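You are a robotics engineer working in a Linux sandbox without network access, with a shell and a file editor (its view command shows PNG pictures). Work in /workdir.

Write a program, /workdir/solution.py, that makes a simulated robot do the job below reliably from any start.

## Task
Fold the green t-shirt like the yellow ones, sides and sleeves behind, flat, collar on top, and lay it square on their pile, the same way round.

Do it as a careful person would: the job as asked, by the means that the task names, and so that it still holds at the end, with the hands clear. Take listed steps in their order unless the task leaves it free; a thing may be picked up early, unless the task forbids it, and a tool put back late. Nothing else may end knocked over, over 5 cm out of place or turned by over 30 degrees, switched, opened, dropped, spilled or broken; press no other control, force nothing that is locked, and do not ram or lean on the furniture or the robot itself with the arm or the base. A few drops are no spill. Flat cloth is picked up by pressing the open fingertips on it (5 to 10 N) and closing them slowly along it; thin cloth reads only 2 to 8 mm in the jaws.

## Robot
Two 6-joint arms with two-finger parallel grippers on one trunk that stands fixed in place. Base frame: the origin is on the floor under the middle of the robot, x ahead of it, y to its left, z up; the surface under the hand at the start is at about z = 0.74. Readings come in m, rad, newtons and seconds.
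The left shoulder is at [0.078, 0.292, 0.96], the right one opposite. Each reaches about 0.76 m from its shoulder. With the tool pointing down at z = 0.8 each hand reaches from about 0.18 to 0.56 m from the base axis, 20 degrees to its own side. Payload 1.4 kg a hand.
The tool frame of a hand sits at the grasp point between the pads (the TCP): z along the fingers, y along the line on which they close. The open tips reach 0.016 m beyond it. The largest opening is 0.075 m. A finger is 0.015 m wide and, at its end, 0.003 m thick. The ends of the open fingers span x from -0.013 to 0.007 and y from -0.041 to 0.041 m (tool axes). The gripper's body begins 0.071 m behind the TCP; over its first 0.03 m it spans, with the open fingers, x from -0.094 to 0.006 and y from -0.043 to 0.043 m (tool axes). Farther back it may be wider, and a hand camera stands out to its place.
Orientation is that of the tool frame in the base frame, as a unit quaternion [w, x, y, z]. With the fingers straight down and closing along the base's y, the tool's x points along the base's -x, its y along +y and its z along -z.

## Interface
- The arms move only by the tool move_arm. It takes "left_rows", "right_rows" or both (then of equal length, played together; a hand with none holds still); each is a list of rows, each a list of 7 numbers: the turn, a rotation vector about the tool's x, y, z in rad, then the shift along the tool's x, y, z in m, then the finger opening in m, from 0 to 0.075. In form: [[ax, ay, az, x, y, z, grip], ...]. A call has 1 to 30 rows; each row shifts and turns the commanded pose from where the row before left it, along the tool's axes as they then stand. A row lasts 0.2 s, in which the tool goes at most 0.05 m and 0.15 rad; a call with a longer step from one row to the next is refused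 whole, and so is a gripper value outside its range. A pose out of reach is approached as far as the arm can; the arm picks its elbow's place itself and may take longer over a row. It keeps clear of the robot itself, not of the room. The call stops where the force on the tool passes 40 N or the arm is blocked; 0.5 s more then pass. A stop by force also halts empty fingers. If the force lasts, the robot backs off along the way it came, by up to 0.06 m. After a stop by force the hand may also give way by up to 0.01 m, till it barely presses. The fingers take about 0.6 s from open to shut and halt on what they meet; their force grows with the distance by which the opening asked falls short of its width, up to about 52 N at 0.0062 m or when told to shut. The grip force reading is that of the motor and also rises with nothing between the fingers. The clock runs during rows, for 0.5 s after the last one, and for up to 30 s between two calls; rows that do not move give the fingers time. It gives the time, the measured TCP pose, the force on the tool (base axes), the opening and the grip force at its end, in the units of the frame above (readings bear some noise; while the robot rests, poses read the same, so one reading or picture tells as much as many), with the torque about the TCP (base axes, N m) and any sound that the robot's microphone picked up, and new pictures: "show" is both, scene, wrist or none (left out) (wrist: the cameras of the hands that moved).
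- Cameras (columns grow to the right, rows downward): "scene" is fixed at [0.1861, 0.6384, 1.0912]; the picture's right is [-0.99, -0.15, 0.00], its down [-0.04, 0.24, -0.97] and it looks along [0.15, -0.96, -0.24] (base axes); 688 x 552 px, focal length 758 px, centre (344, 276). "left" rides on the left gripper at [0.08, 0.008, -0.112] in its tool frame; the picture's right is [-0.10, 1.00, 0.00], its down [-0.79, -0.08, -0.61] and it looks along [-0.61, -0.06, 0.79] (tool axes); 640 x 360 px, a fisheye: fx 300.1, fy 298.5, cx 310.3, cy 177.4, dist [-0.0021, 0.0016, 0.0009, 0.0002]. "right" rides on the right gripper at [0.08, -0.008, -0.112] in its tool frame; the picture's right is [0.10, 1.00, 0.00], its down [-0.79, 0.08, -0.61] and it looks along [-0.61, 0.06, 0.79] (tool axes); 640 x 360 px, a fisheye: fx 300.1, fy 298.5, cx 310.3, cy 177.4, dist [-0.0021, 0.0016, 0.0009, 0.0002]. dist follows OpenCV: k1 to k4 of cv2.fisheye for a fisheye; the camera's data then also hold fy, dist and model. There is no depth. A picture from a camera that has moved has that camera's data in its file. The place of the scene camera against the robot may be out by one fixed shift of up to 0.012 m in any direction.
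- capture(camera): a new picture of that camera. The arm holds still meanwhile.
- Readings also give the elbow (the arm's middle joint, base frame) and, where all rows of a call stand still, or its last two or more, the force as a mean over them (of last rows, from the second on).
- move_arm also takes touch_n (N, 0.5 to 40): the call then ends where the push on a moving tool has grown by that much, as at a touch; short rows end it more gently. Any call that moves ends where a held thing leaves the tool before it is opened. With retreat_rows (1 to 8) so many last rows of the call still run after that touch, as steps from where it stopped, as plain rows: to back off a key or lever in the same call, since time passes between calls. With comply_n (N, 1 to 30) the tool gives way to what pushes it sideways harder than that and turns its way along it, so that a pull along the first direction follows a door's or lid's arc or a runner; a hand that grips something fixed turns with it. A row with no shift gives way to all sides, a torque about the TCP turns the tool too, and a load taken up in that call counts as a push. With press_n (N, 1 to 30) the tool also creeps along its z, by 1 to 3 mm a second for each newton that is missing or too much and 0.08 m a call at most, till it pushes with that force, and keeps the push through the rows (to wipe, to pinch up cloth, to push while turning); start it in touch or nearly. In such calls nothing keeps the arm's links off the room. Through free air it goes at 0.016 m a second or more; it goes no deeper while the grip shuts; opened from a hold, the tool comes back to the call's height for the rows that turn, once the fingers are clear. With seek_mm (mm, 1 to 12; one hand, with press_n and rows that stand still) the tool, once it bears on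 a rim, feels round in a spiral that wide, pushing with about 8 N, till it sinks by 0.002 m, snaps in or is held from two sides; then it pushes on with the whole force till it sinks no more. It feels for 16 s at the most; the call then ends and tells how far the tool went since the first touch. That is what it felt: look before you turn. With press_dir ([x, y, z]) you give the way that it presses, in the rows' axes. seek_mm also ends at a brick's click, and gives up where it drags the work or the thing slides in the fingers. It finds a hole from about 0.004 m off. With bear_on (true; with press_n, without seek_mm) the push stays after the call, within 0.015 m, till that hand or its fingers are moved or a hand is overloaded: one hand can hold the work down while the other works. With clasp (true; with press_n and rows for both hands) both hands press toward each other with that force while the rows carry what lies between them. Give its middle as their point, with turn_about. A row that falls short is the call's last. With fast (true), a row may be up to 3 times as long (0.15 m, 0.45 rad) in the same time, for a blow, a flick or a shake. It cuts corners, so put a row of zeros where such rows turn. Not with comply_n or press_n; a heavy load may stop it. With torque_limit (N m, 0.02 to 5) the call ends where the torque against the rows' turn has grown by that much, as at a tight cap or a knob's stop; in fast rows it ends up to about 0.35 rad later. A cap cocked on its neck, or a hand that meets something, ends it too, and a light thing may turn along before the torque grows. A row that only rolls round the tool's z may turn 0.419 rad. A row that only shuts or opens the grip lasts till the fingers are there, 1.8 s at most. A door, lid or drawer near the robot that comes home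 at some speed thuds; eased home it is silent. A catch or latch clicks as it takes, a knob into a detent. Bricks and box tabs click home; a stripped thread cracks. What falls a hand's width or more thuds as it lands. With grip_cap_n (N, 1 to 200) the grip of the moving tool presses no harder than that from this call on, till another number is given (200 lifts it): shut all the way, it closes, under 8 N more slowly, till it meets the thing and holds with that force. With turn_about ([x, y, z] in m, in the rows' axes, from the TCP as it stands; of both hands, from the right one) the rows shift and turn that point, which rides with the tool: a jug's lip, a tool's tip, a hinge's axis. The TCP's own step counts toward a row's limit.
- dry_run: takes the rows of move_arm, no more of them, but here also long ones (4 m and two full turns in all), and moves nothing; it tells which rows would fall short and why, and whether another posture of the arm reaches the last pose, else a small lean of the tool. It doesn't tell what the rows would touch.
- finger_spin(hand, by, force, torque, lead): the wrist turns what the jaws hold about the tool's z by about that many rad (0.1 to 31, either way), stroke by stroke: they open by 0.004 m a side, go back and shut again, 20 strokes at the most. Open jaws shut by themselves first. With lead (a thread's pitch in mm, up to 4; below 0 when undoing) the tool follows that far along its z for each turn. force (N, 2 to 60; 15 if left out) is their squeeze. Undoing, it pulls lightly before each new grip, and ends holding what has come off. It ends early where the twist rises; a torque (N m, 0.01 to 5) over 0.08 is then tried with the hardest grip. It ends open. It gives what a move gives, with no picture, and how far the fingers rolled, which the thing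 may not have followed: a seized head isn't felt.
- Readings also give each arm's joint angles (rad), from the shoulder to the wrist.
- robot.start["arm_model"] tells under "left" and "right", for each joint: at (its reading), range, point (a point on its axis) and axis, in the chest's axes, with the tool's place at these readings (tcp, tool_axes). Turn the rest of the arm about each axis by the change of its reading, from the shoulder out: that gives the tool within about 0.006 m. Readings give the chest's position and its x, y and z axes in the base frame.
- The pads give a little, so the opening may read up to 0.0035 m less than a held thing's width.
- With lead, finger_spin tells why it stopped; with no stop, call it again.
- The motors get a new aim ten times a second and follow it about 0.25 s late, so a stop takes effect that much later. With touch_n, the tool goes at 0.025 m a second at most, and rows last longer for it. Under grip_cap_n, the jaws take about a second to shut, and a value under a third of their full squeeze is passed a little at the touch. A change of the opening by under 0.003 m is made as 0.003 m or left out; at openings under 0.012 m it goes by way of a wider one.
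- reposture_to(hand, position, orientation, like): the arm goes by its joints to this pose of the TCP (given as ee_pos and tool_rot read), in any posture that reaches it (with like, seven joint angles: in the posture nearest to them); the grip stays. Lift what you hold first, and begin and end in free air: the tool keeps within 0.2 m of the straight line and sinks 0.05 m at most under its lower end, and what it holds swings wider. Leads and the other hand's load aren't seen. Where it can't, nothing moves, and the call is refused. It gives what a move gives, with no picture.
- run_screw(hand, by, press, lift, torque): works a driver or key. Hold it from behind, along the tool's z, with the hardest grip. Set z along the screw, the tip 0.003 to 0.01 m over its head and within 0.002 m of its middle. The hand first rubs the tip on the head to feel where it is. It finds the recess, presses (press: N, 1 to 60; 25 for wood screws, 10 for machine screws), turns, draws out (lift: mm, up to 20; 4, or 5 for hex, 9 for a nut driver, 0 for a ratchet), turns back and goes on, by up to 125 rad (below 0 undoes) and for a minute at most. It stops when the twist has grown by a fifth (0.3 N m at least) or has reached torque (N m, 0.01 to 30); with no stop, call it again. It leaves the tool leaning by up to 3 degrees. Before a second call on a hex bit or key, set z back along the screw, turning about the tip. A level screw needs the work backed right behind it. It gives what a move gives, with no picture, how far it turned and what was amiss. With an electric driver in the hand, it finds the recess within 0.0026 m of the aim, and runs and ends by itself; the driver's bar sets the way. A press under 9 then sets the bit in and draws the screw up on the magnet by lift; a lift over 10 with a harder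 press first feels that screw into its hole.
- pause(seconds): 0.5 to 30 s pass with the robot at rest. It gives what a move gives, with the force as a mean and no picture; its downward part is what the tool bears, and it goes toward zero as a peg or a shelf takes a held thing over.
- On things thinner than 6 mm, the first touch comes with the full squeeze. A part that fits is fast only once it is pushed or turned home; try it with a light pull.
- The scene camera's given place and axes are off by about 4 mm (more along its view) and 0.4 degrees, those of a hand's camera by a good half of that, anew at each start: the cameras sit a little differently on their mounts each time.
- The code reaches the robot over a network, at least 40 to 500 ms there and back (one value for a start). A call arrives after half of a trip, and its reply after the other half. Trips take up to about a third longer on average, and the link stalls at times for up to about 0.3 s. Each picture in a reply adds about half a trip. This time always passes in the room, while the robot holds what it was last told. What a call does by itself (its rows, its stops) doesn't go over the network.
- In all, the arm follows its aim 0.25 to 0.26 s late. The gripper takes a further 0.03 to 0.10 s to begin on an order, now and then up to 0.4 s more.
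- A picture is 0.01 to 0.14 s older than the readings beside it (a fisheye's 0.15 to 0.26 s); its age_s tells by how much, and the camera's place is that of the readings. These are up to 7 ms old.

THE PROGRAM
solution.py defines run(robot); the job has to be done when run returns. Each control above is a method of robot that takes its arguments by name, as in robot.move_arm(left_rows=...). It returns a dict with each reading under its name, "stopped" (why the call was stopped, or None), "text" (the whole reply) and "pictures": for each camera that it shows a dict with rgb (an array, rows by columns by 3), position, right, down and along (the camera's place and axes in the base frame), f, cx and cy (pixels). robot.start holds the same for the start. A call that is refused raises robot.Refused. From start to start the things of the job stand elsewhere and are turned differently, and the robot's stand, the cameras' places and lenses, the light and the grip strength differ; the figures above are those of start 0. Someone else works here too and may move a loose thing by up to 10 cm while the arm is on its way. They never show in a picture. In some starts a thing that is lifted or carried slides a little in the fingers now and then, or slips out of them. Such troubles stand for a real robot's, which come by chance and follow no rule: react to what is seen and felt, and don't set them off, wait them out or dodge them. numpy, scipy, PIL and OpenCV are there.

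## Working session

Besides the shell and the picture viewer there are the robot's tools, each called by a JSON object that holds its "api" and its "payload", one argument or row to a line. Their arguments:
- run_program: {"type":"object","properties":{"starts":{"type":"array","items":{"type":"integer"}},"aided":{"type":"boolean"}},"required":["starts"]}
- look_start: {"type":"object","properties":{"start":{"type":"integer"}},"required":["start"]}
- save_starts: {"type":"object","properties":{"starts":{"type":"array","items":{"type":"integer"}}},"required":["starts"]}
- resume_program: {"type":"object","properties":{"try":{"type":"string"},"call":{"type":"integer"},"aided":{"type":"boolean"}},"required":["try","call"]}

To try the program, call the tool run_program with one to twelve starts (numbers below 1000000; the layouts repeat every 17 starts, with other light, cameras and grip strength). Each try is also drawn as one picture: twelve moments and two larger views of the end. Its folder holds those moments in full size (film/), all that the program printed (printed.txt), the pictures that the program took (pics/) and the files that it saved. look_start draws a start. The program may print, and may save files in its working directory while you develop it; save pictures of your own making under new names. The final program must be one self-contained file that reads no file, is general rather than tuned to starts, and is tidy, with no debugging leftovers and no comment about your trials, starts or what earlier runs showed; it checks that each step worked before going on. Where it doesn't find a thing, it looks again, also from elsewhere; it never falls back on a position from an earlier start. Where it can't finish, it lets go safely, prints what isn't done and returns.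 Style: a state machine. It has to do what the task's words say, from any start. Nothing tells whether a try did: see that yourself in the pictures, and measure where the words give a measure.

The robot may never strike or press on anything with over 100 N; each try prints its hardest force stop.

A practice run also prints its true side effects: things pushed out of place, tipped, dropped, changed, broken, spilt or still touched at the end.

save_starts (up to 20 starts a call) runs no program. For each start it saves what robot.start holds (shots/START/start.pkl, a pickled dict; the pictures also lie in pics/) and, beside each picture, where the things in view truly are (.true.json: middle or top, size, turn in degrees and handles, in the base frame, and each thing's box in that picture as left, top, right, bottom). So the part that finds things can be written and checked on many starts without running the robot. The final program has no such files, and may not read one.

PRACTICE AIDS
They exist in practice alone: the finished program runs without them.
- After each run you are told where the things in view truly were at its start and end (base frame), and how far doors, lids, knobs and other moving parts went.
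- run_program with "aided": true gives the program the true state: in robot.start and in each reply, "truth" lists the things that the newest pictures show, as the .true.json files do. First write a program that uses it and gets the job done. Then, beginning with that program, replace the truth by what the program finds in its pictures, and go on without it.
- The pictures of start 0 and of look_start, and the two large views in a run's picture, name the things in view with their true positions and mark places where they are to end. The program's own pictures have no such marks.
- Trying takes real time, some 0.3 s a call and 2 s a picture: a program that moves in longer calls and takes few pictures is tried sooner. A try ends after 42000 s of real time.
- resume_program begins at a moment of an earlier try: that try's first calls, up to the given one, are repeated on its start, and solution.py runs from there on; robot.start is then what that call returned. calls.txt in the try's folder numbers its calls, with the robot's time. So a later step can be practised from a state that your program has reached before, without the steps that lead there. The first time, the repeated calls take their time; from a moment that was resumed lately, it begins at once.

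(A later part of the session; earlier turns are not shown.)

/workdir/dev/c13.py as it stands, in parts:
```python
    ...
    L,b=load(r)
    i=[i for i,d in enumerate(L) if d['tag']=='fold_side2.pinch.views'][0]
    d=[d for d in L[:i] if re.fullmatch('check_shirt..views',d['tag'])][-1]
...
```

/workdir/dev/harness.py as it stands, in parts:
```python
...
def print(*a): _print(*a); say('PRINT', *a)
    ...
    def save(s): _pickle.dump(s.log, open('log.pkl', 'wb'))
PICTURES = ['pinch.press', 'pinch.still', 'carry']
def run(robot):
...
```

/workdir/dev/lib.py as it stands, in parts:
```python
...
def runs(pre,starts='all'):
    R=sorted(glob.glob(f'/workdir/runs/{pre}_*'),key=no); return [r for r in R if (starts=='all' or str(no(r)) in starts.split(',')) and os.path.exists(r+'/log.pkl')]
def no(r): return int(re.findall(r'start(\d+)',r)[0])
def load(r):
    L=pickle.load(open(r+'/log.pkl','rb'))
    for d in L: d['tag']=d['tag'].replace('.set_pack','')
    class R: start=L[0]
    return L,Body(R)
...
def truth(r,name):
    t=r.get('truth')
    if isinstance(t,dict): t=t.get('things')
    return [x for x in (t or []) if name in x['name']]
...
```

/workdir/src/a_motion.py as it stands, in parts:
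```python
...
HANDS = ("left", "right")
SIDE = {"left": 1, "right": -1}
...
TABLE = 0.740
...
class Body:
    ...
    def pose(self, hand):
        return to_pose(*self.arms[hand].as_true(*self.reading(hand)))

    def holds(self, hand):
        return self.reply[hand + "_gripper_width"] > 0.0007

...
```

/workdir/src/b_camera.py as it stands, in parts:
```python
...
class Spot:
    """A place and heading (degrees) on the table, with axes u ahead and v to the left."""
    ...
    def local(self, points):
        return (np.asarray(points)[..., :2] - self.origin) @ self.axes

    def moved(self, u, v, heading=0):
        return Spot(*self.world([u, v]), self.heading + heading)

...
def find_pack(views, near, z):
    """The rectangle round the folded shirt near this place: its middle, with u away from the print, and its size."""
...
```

View /workdir/dev/v.png

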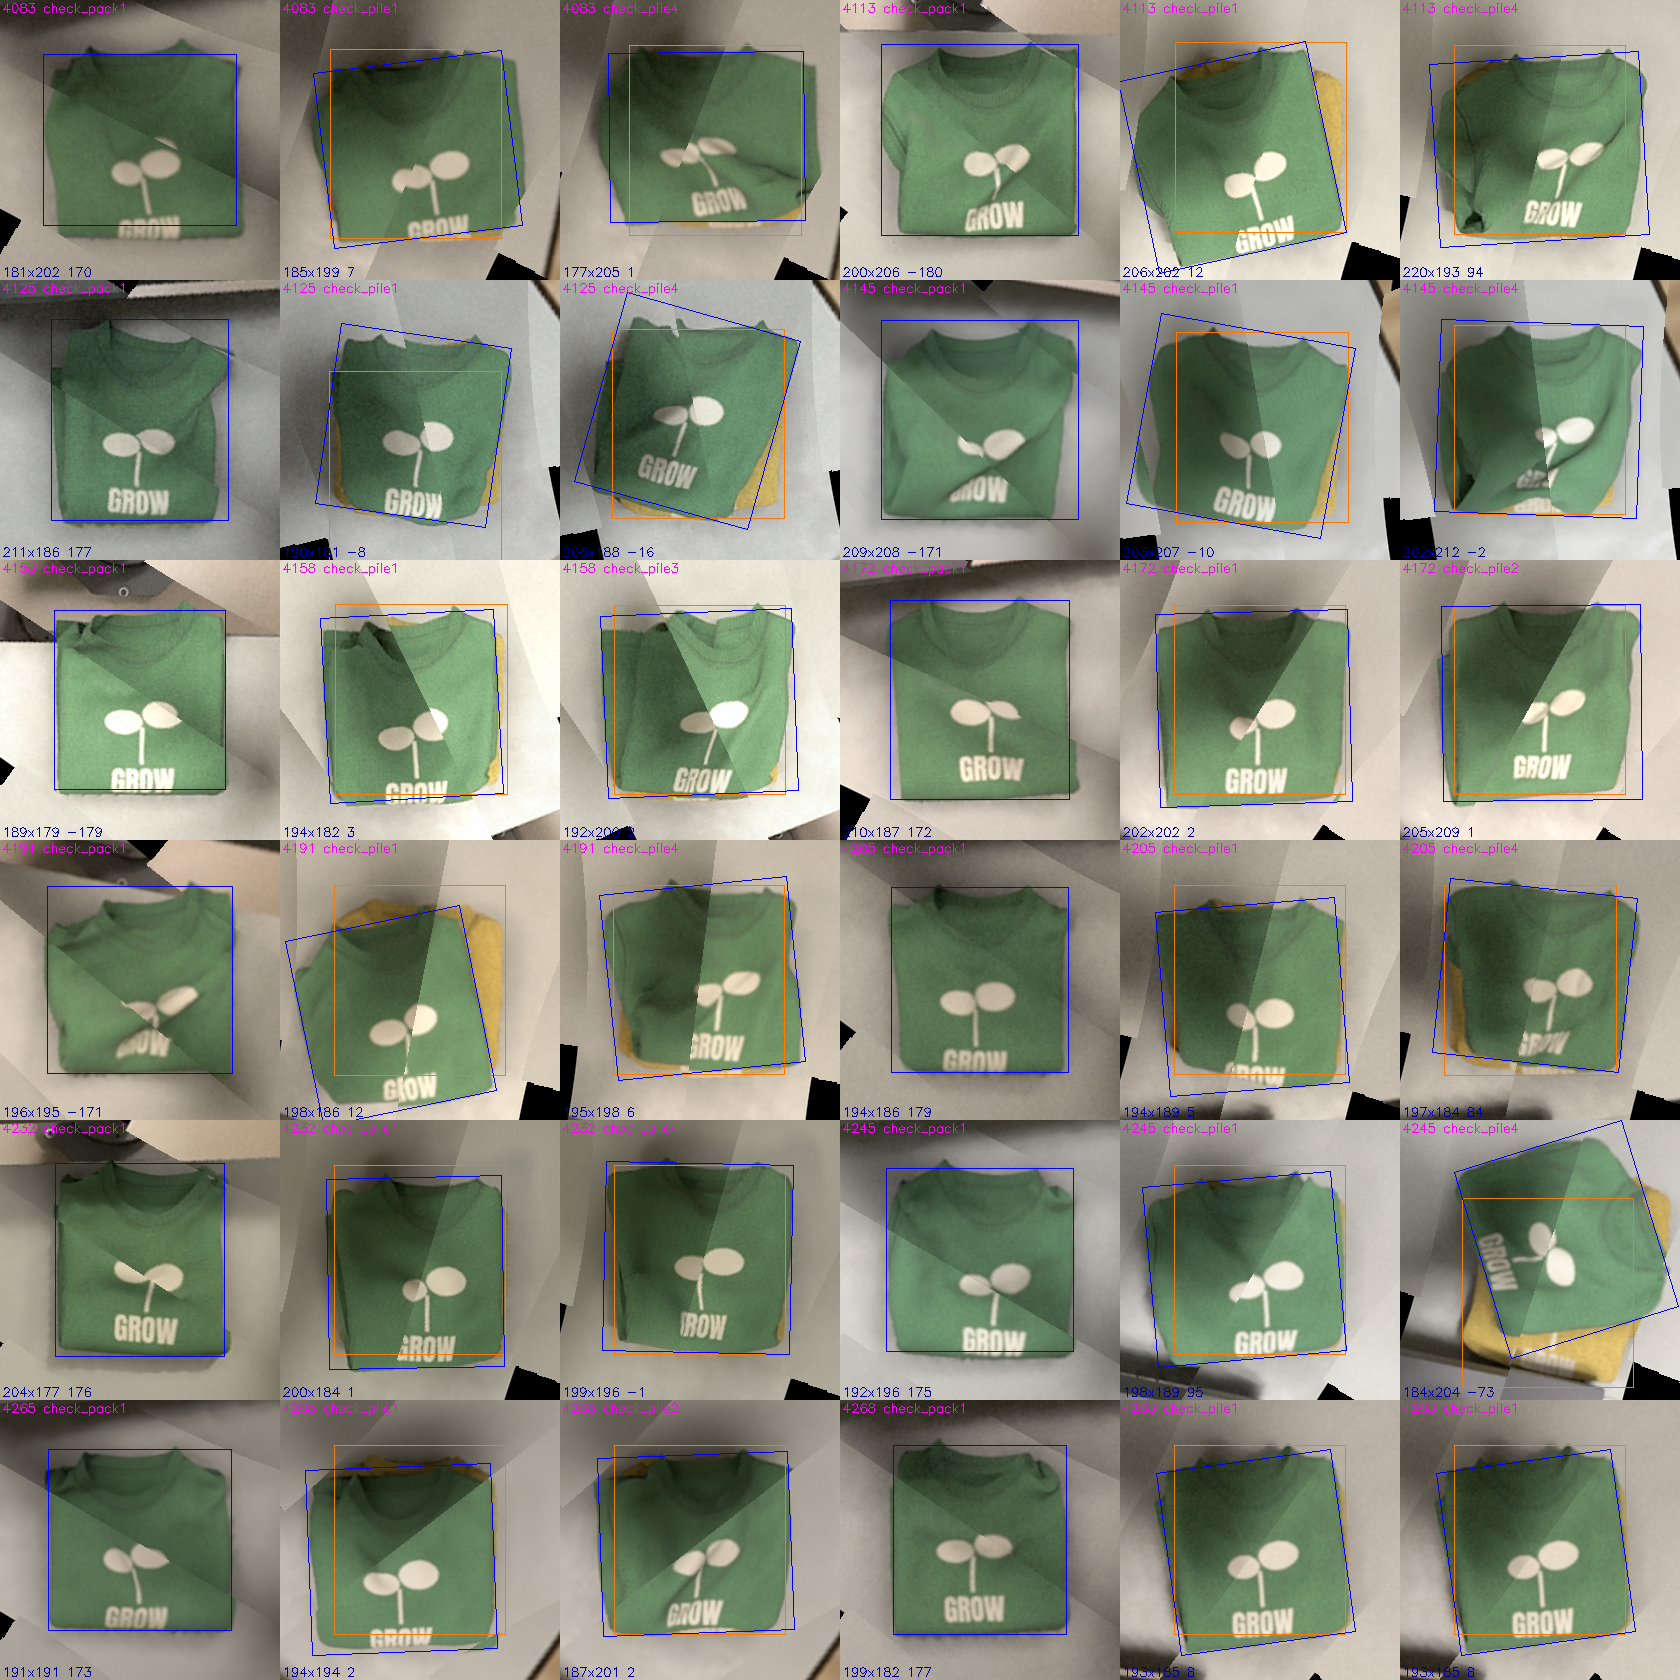

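```bash
cd /workdir/dev
cat top.py; cat tr.py; cat tags.py; OMP_NUM_THREADS=1 python top.py 6 016 all 0.18,0.70,-0.16,0.18,0.0011 check_strip1.views
```

```text
from lib import *
from PIL import Image
# usage: top.py cols run starts x0,x1,y0,y1,res tag[/z] ...   (merged top view of both hand cameras)
cols=int(sys.argv[1]); *box,res=map(float,sys.argv[4].split(',')); ims=[]
X,Y=np.meshgrid(np.arange(box[1],box[0],-res),np.arange(box[3],box[2],-res),indexing='ij')
for r in runs(sys.argv[2],sys.argv[3]):
    L,b=load(r)
    for a in sys.argv[5:]:
        tag,z=(a.split('/')+['0.748'])[:2]; P=np.stack([X,Y,X*0+float(z)],-1); im=np.zeros((*X.shape,3),np.uint8); best=np.full(X.shape,-9.)
        for v in views(L,b,tag):
            uv=v.pixels(P).astype(np.float32); rgb=v.picture['rgb']; i=cv2.remap(rgb,uv[...,0],uv[...,1],cv2.INTER_LINEAR)
            ok=cv2.erode(cv2.morphologyEx((v.masks["green"]|(rgb[...,0]>105)).astype(np.uint8),cv2.MORPH_CLOSE,np.ones((7,7))),np.ones((5,5)))
            sc=cv2.remap(ok,uv[...,0],uv[...,1],cv2.INTER_NEAREST)-np.linalg.norm(P-v.camera()[0],axis=-1); m=sc>best; im[m]=i[m]; best[m]=sc[m]
        im=(255*(im/255)**0.75).astype(np.uint8); px=lambda x,y:(int((box[3]-y)/res),int((box[1]-x)/res))
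        for x in np.arange(0.1,0.8,0.05):
            for y in np.arange(-0.7,0.5,0.05): cv2.circle(im,px(x,y),0,(0,0,255),-1)
        cv2.putText(im,f'{no(r)} {tag}',(2,12),0,0.42,(255,0,255),1); ims.append(im)
ims+=[ims[0]*0]*(-len(ims)%cols)
M=np.vstack([np.hstack(ims[i:i+cols]) for i in range(0,len(ims),cols)]); Image.fromarray(M).save('/workdir/dev/'+os.environ.get('O','v')+'.png'); print(M.shape)
from lib import *
# usage: tr.py RUN starts tagregex : truth of green (own corners, neck) and hands at each picture
mm=lambda a:str((np.asarray(a)*1000).round().astype(int).tolist()).replace(' ','')
for r in runs(sys.argv[1],sys.argv[2]):
    L,b=load(r); print(no(r))
    for h in HANDS: b.arms[h].error=L[-1]['error'][h]
    for i,d in enumerate(L):
        g=truth(d,'green')
        if re.fullmatch(sys.argv[3],d['tag']) and d['pictures'] and g:
            g=g[0]; b.reply=d; c=np.array(g['own_corners'])
            y=sorted(truth(d,'yellow'),key=lambda t:-t['centre'][2])[:1]
            print(' ',i,d['tag'][:24].ljust(24),'hem',mm(c[:2].mean(0)-[0,0,TABLE]),'a%.0f'%bearing(c[1]-c[0]),'neck',mm(np.array(g['neck'])-[0,0,TABLE]),'L',mm(b.pose('left')[:3]-[0,0,TABLE]),'R',mm(b.pose('right')[:3]-[0,0,TABLE]),'cor',mm(np.array(g['corners'])[:,:2]),*[(mm(t['centre'][:2]),t['yaw']) for t in y])
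import sys,glob,os,pickle,re
from PIL import Image,ImageDraw
# usage: tags.py cols height runprefix starts(comma|all) "tag/cam[/crop]" ...
cols=int(sys.argv[1]); H=int(sys.argv[2]); ims=[]
runs=sorted(glob.glob(f'/workdir/runs/{sys.argv[3]}_*'),key=lambda r:int(re.findall(r'start(\d+)',r)[0]))
if sys.argv[4]!='all': runs=[r for r in runs if re.findall(r'start(\d+)',r)[0] in sys.argv[4].split(',')]
for r in runs:
    L=pickle.load(open(r+'/log.pkl','rb'))
    for a in sys.argv[5:]:
        tag,cam,*crop=a.split('/'); idx=-1
        if '#' in tag: tag,idx=tag.split('#'); idx=int(idx)
        c=[d for d in L if re.fullmatch(tag,d['tag']) and d['pictures'] and cam in d['pictures']]
        im=Image.fromarray(c[idx]['pictures'][cam]['rgb']) if c and idx<len(c) else Image.new('RGB',(640,360))
        if im.size==(688,552): im=im.crop((0,165,688,552)).resize((640,360))
        if crop: im=im.crop(tuple(map(int,crop[0].split(','))))
        im=im.resize((im.size[0]*H//im.size[1],H),Image.LANCZOS).point(lambda v:int(255*(v/255)**0.75))
        d=ImageDraw.Draw(im); t=re.findall(r'start(\d+)',r)[0]+' '+tag; d.rectangle((0,0,6*len(t)+4,11),fill='black'); d.text((2,0),t,fill='white'); ims.append(im)
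rows=[ims[i:i+cols] for i in range(0,len(ims),cols)]
M=Image.new('RGB',(max(sum(i.size[0] for i in r) for r in rows),H*len(rows)))
for j,r in enumerate(rows):
    x=0
    for im in r: M.paste(im,(x,H*j)); x+=im.size[0]
M.save('/workdir/dev/'+os.environ.get('O','v')+'.png'); print(M.size)
(946, 1860, 3)
```

View /workdir/dev/v.png

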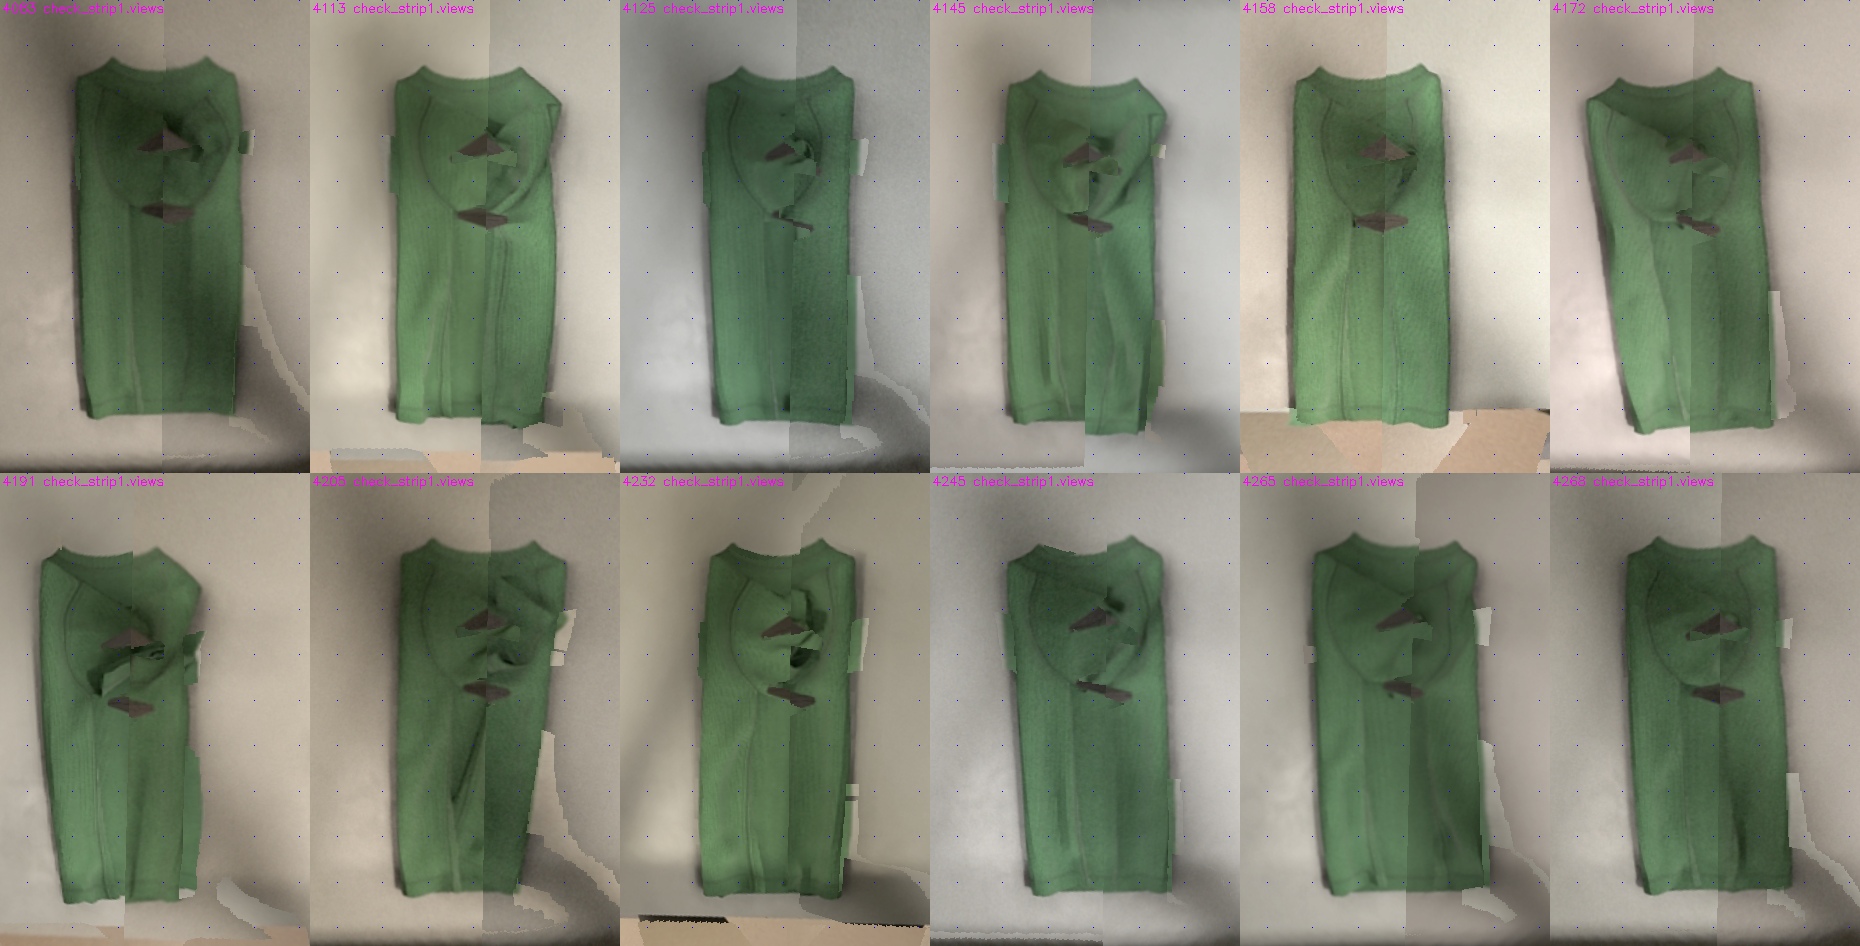

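```bash
cd /workdir/dev; OMP_NUM_THREADS=1 python top.py 6 016 all 0.18,0.70,-0.16,0.18,0.0011 'check_shirt..views'; grep -h -B1 STOP ../runs/016_*/say.txt | cut -c1-220 | head -40; grep -c STOP ../runs/016_*/say.txt
```

```text
(946, 1860, 3)
67 tow1.release.still n=1 t=160.6 rt=4088 | r [406,-475,802,-70,13,16] d[22,-3,3] F[0,0,1] w=34.6/0
  STOP tow1.release.still None ["right hand out of re: row 1 (row 1: the arm can't take that pose from this posture; short by 0.0 m and 0.087 rad)"]
--
46 fold_half1.release n=8 t=80.9 rt=1799 | l [195,120,801,-96,-3,28] d[2,3,-13] F[2,-1,-1] w=23.6/0 | r [213,-29,810,105,-7,27] d[-1,0,-4] F[2,1,-2] w=23.8/0
  STOP fold_half1.release None ["left hand out of rea: row 8 (row 8: the arm would meet the robot's body; short by 0.009 m and 0.122 rad)"]
../runs/016_start4083/say.txt:0
../runs/016_start4113/say.txt:0
../runs/016_start4125/say.txt:0
../runs/016_start4145/say.txt:1
../runs/016_start4158/say.txt:0
../runs/016_start4172/say.txt:0
../runs/016_start4191/say.txt:1
../runs/016_start4205/say.txt:0
../runs/016_start4232/say.txt:0
../runs/016_start4245/say.txt:0
../runs/016_start4265/say.txt:0
../runs/016_start4268/say.txt:0
```

View /workdir/dev/v.png

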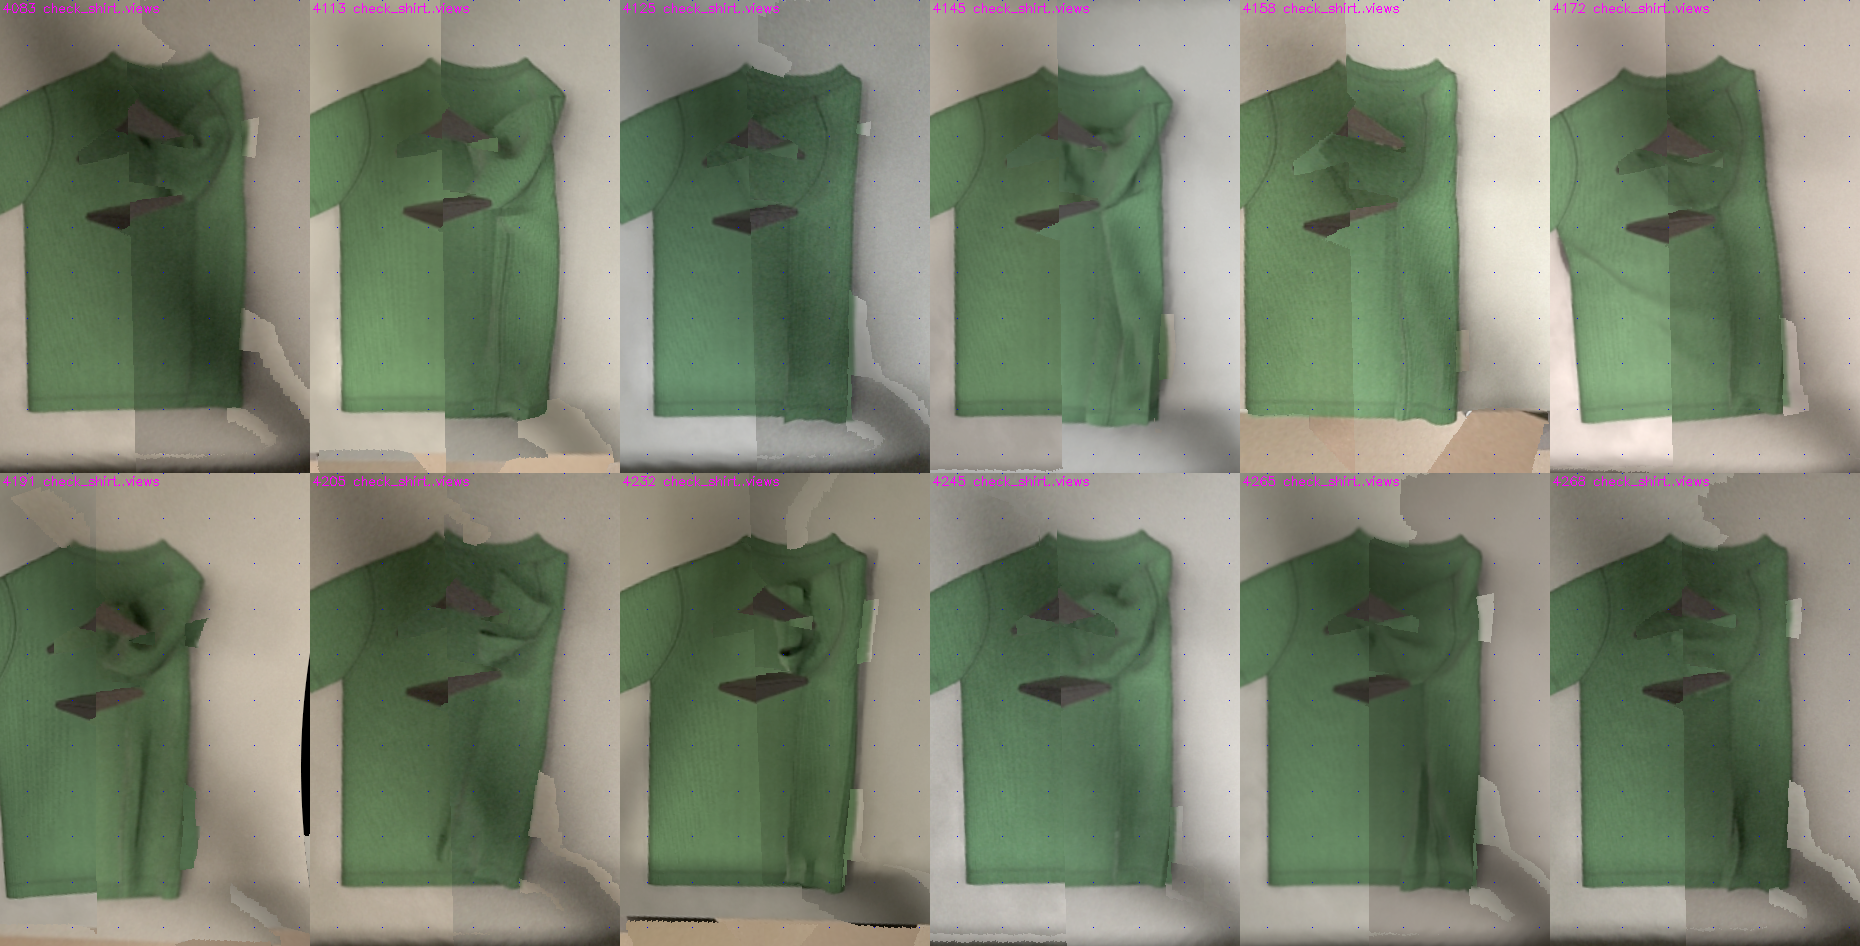

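```bash
cd /workdir/dev; cat > c15.py <<'E'
from lib import *
# usage: c15.py RUN : side folds, truth in the true shirt frame (mirrored to the left side)
mm=lambda a:str((np.asarray(a)*1000).round().astype(int).tolist()).replace(' ','').ljust(14)
for n,k in ((1,-1),(2,1)):
  print('fold',n)
  for r in runs(*sys.argv[1:3]):
    L,b=load(r)
    for h in HANDS: b.arms[h].error=L[-1]['error'][h]
    D=lambda t:[d for d in L if d['tag']==f'fold_side{n}.'+t][-1]
    try: d0,d1,d2=D('pinch.views'),D('pinch.still'),D('carry')
    except IndexError: continue
    d3=[d for d in L[[id(x) for x in L].index(id(d2))+1:] if d['tag'].endswith('views')][0]
    def frame(d):
        t=truth(d,'green')[0]; c=np.array(t['own_corners']+[t['neck']])[:,:2]
        M=np.array([[0,-.1507],[0,.1507],[.306,.2303],[.306,-.2303],[.385,0]]); I=[1,2,4]; M=M[I]; c=c[I]
        a=M-M.mean(0); b=c-c.mean(0); ang=np.arctan2((a[:,0]*b[:,1]-a[:,1]*b[:,0]).sum(),(a*b).sum())
        return Spot(*c.mean(0),np.degrees(ang)).moved(*-M.mean(0))
    S=frame(d0); own,oth=('right','left') if k<0 else ('left','right'); ic,ih=(3,0) if k<0 else (2,1)
    loc=lambda p:mm(np.r_[S.local(p)*[1,k],p[2]-TABLE]); g=lambda d:truth(d,'green')[0]; C=lambda d,i:loc(g(d)['own_corners'][i])
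    def H(d,h): b.reply=d; return loc(b.pose(h))
    def A(d,h): b.reply=d; return mm(b.pose(h)[3:]*[k,k,1]/1000)
    print(no(r),'CUFF hand',H(d1,own),'c',C(d1,ic),'w%.1f'%(d2[own+'_gripper_width']*1000),'> hand',H(d2,own),A(d2,own),'c',C(d2,ic),'>',C(d3,ic),'| HEM',H(d1,oth),'>',H(d2,oth),'c',C(d2,ih),C(d3,ih),'neck',loc(g(d3)['neck']))
E
OMP_NUM_THREADS=1 python c15.py 016; python tags.py 6 180 016 4113,4145,4191,4083,4158,4172,4125,4268 fold_side1.pinch.press/right/120,20,520,280 fold_side1.pinch.still/right/120,20,520,280 fold_side1.carry/right/60,0,580,330 fold_side1.carry/left/60,0,580,330 fold_side1.carry/scene/100,60,600,340 'check_shirt..views/right/60,0,580,330'
```

```text
fold 1
4083 CUFF hand [294,223,1]    c [298,221,1]    w1.7 > hand [300,-13,20]   [-23,-5,26]    c [300,-7,15]    > [302,-2,12]    | HEM [30,151,5]     > [28,58,13]     c [2,46,9]       [5,34,17]      neck [380,7,2]     
4113 CUFF hand [283,215,4]    c [301,232,3]    w1.5 > hand [283,-21,18]   [-15,-2,17]    c [303,2,11]     > [303,-1,14]    | HEM [2,123,6]      > [8,24,15]      c [0,36,9]       [1,36,10]      neck [376,7,2]     
4125 CUFF hand [291,224,0]    c [299,221,1]    w1.7 > hand [295,-9,19]    [-17,-7,23]    c [302,-10,20]   > [302,-57,12]   | HEM [26,147,9]     > [26,51,17]     c [2,39,11]      [0,20,23]      neck [378,14,2]    
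4145 CUFF hand [280,208,3]    c [304,227,2]    w2.1 > hand [281,-23,21]   [-20,-4,15]    c [307,0,21]     > [309,-8,16]    | HEM [-1,132,6]     > [3,36,13]      c [-1,48,16]     [-2,46,18]     neck [377,6,2]     
4158 CUFF hand [285,218,2]    c [301,226,5]    w1.8 > hand [285,-14,23]   [-21,-5,22]    c [303,1,17]     > [294,-48,12]   | HEM [11,143,6]     > [15,52,15]     c [-3,49,9]      [-2,37,17]     neck [377,15,2]    
4172 CUFF hand [288,217,3]    c [304,224,1]    w1.8 > hand [290,-17,19]   [-31,-7,21]    c [297,4,11]     > [294,-27,19]   | HEM [9,141,6]      > [17,45,15]     c [4,45,5]       [5,34,12]      neck [379,6,2]     
4191 CUFF hand [280,211,5]    c [303,232,6]    w1.6 > hand [289,-20,22]   [-26,-9,20]    c [304,3,19]     > [313,7,18]     | HEM [0,137,4]      > [8,43,16]      c [0,43,10]      [5,19,25]      neck [377,3,2]     
4205 CUFF hand [291,220,0]    c [301,227,1]    w1.6 > hand [294,-16,15]   [-17,-4,21]    c [306,-9,12]    > [298,75,27]    | HEM [18,146,7]     > [17,51,14]     c [-2,46,9]      [23,-26,13]    neck [374,9,2]     
4232 CUFF hand [290,217,4]    c [303,227,1]    w1.6 > hand [296,-17,19]   [-17,-1,19]    c [314,9,13]     > [321,22,21]    | HEM [16,135,5]     > [18,40,12]     c [-1,41,13]     [3,19,10]      neck [373,7,2]     
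4245 CUFF hand [287,214,2]    c [302,223,1]    w1.5 > hand [287,-20,19]   [-22,-4,19]    c [299,-2,13]    > [305,-18,17]   | HEM [19,133,6]     > [20,37,15]     c [5,41,10]      [6,31,15]      neck [381,9,2]     
4265 CUFF hand [288,218,1]    c [310,226,1]    w2.2 > hand [290,-17,18]   [-22,-2,23]    c [308,-23,13]   > [294,-37,16]   | HEM [20,157,9]     > [21,65,14]     c [2,63,10]      [0,49,10]      neck [377,13,2]    
4268 CUFF hand [288,220,1]    c [300,224,1]    w1.6 > hand [295,-13,18]   [-23,-5,23]    c [299,-2,14]    > [291,-47,14]   | HEM [25,146,7]     > [24,50,14]     c [2,48,10]      [4,26,18]      neck [377,12,2]    
fold 2
4083 CUFF hand [293,225,2]    c [303,232,3]    w1.7 > hand [295,-12,19]   [-9,-12,15]    c [296,4,10]     > [298,-14,28]   | HEM [21,132,5]     > [25,37,11]     c [3,41,12]      [4,39,14]      neck [378,5,2]     
4113 CUFF hand [287,224,1]    c [304,229,2]    w1.5 > hand [287,-10,18]   [-24,-2,21]    c [300,0,19]     > [294,-38,19]   | HEM [14,154,7]     > [15,61,17]     c [13,51,17]     [-1,44,15]     neck [373,7,2]     
4125 CUFF hand [285,223,2]    c [304,228,4]    w2.1 > hand [290,-7,18]    [0,-14,12]     c [305,1,12]     > [306,-21,20]   | HEM [18,128,3]     > [23,35,13]     c [4,42,12]      [5,25,15]      neck [380,9,2]     
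4145 CUFF hand [284,218,3]    c [303,230,2]    w2.1 > hand [283,-10,20]   [-21,-3,13]    c [299,-4,16]    > [295,-15,23]   | HEM [6,162,5]      > [10,68,14]     c [4,52,14]      [2,34,19]      neck [374,6,2]     
4158 CUFF hand [287,221,1]    c [306,223,1]    w2.0 > hand [290,-13,20]   [-19,-2,16]    c [305,-15,12]   > [294,-33,21]   | HEM [13,148,5]     > [16,52,14]     c [0,52,10]      [0,44,12]      neck [376,18,2]    
4172 CUFF hand [287,221,0]    c [299,227,0]    w2.0 > hand [290,-10,20]   [-17,-9,14]    c [301,-15,18]   > [303,-18,13]   | HEM [25,149,9]     > [26,69,13]     c [7,63,10]      [3,41,14]      neck [373,5,2]     
4191 CUFF hand [287,214,1]    c [299,220,1]    w2.2 > hand [279,-16,20]   [-16,-1,10]    c [283,-15,17]   > [274,-32,28]   | HEM [11,158,12]    > [8,63,15]      c [-6,53,6]      [-5,44,12]     neck [373,8,2]     
4205 CUFF hand [288,219,3]    c [304,229,1]    w1.6 > hand [294,-12,20]   [-21,-6,18]    c [309,-4,11]    > [298,-34,25]   | HEM [20,138,5]     > [22,44,14]     c [3,49,13]      [1,34,18]      neck [375,4,2]     
4232 CUFF hand [290,224,0]    c [304,219,1]    w1.9 > hand [287,-7,19]    [-25,-1,22]    c [299,-15,13]   > [293,-31,25]   | HEM [24,154,7]     > [25,61,16]     c [11,59,16]     [6,43,23]      neck [375,15,2]    
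4245 CUFF hand [284,226,1]    c [303,233,1]    w1.5 > hand [287,-5,18]    [-22,-6,21]    c [306,-5,15]    > [300,-22,30]   | HEM [20,150,5]     > [21,55,18]     c [1,46,19]      [1,22,15]      neck [374,12,2]    
4265 CUFF hand [288,222,4]    c [303,227,1]    w1.9 > hand [296,-11,19]   [-19,-5,16]    c [307,2,11]     > [301,-17,18]   | HEM [16,138,6]     > [20,43,15]     c [4,45,12]      [6,39,17]      neck [376,6,2]     
4268 CUFF hand [287,222,1]    c [303,233,1]    w2.0 > hand [291,-12,15]   [-16,-7,18]    c [301,-3,9]     > [302,-23,19]   | HEM [20,135,5]     > [26,41,15]     c [7,43,12]      [7,35,14]      neck [382,17,2]    
(1722, 1440)
```

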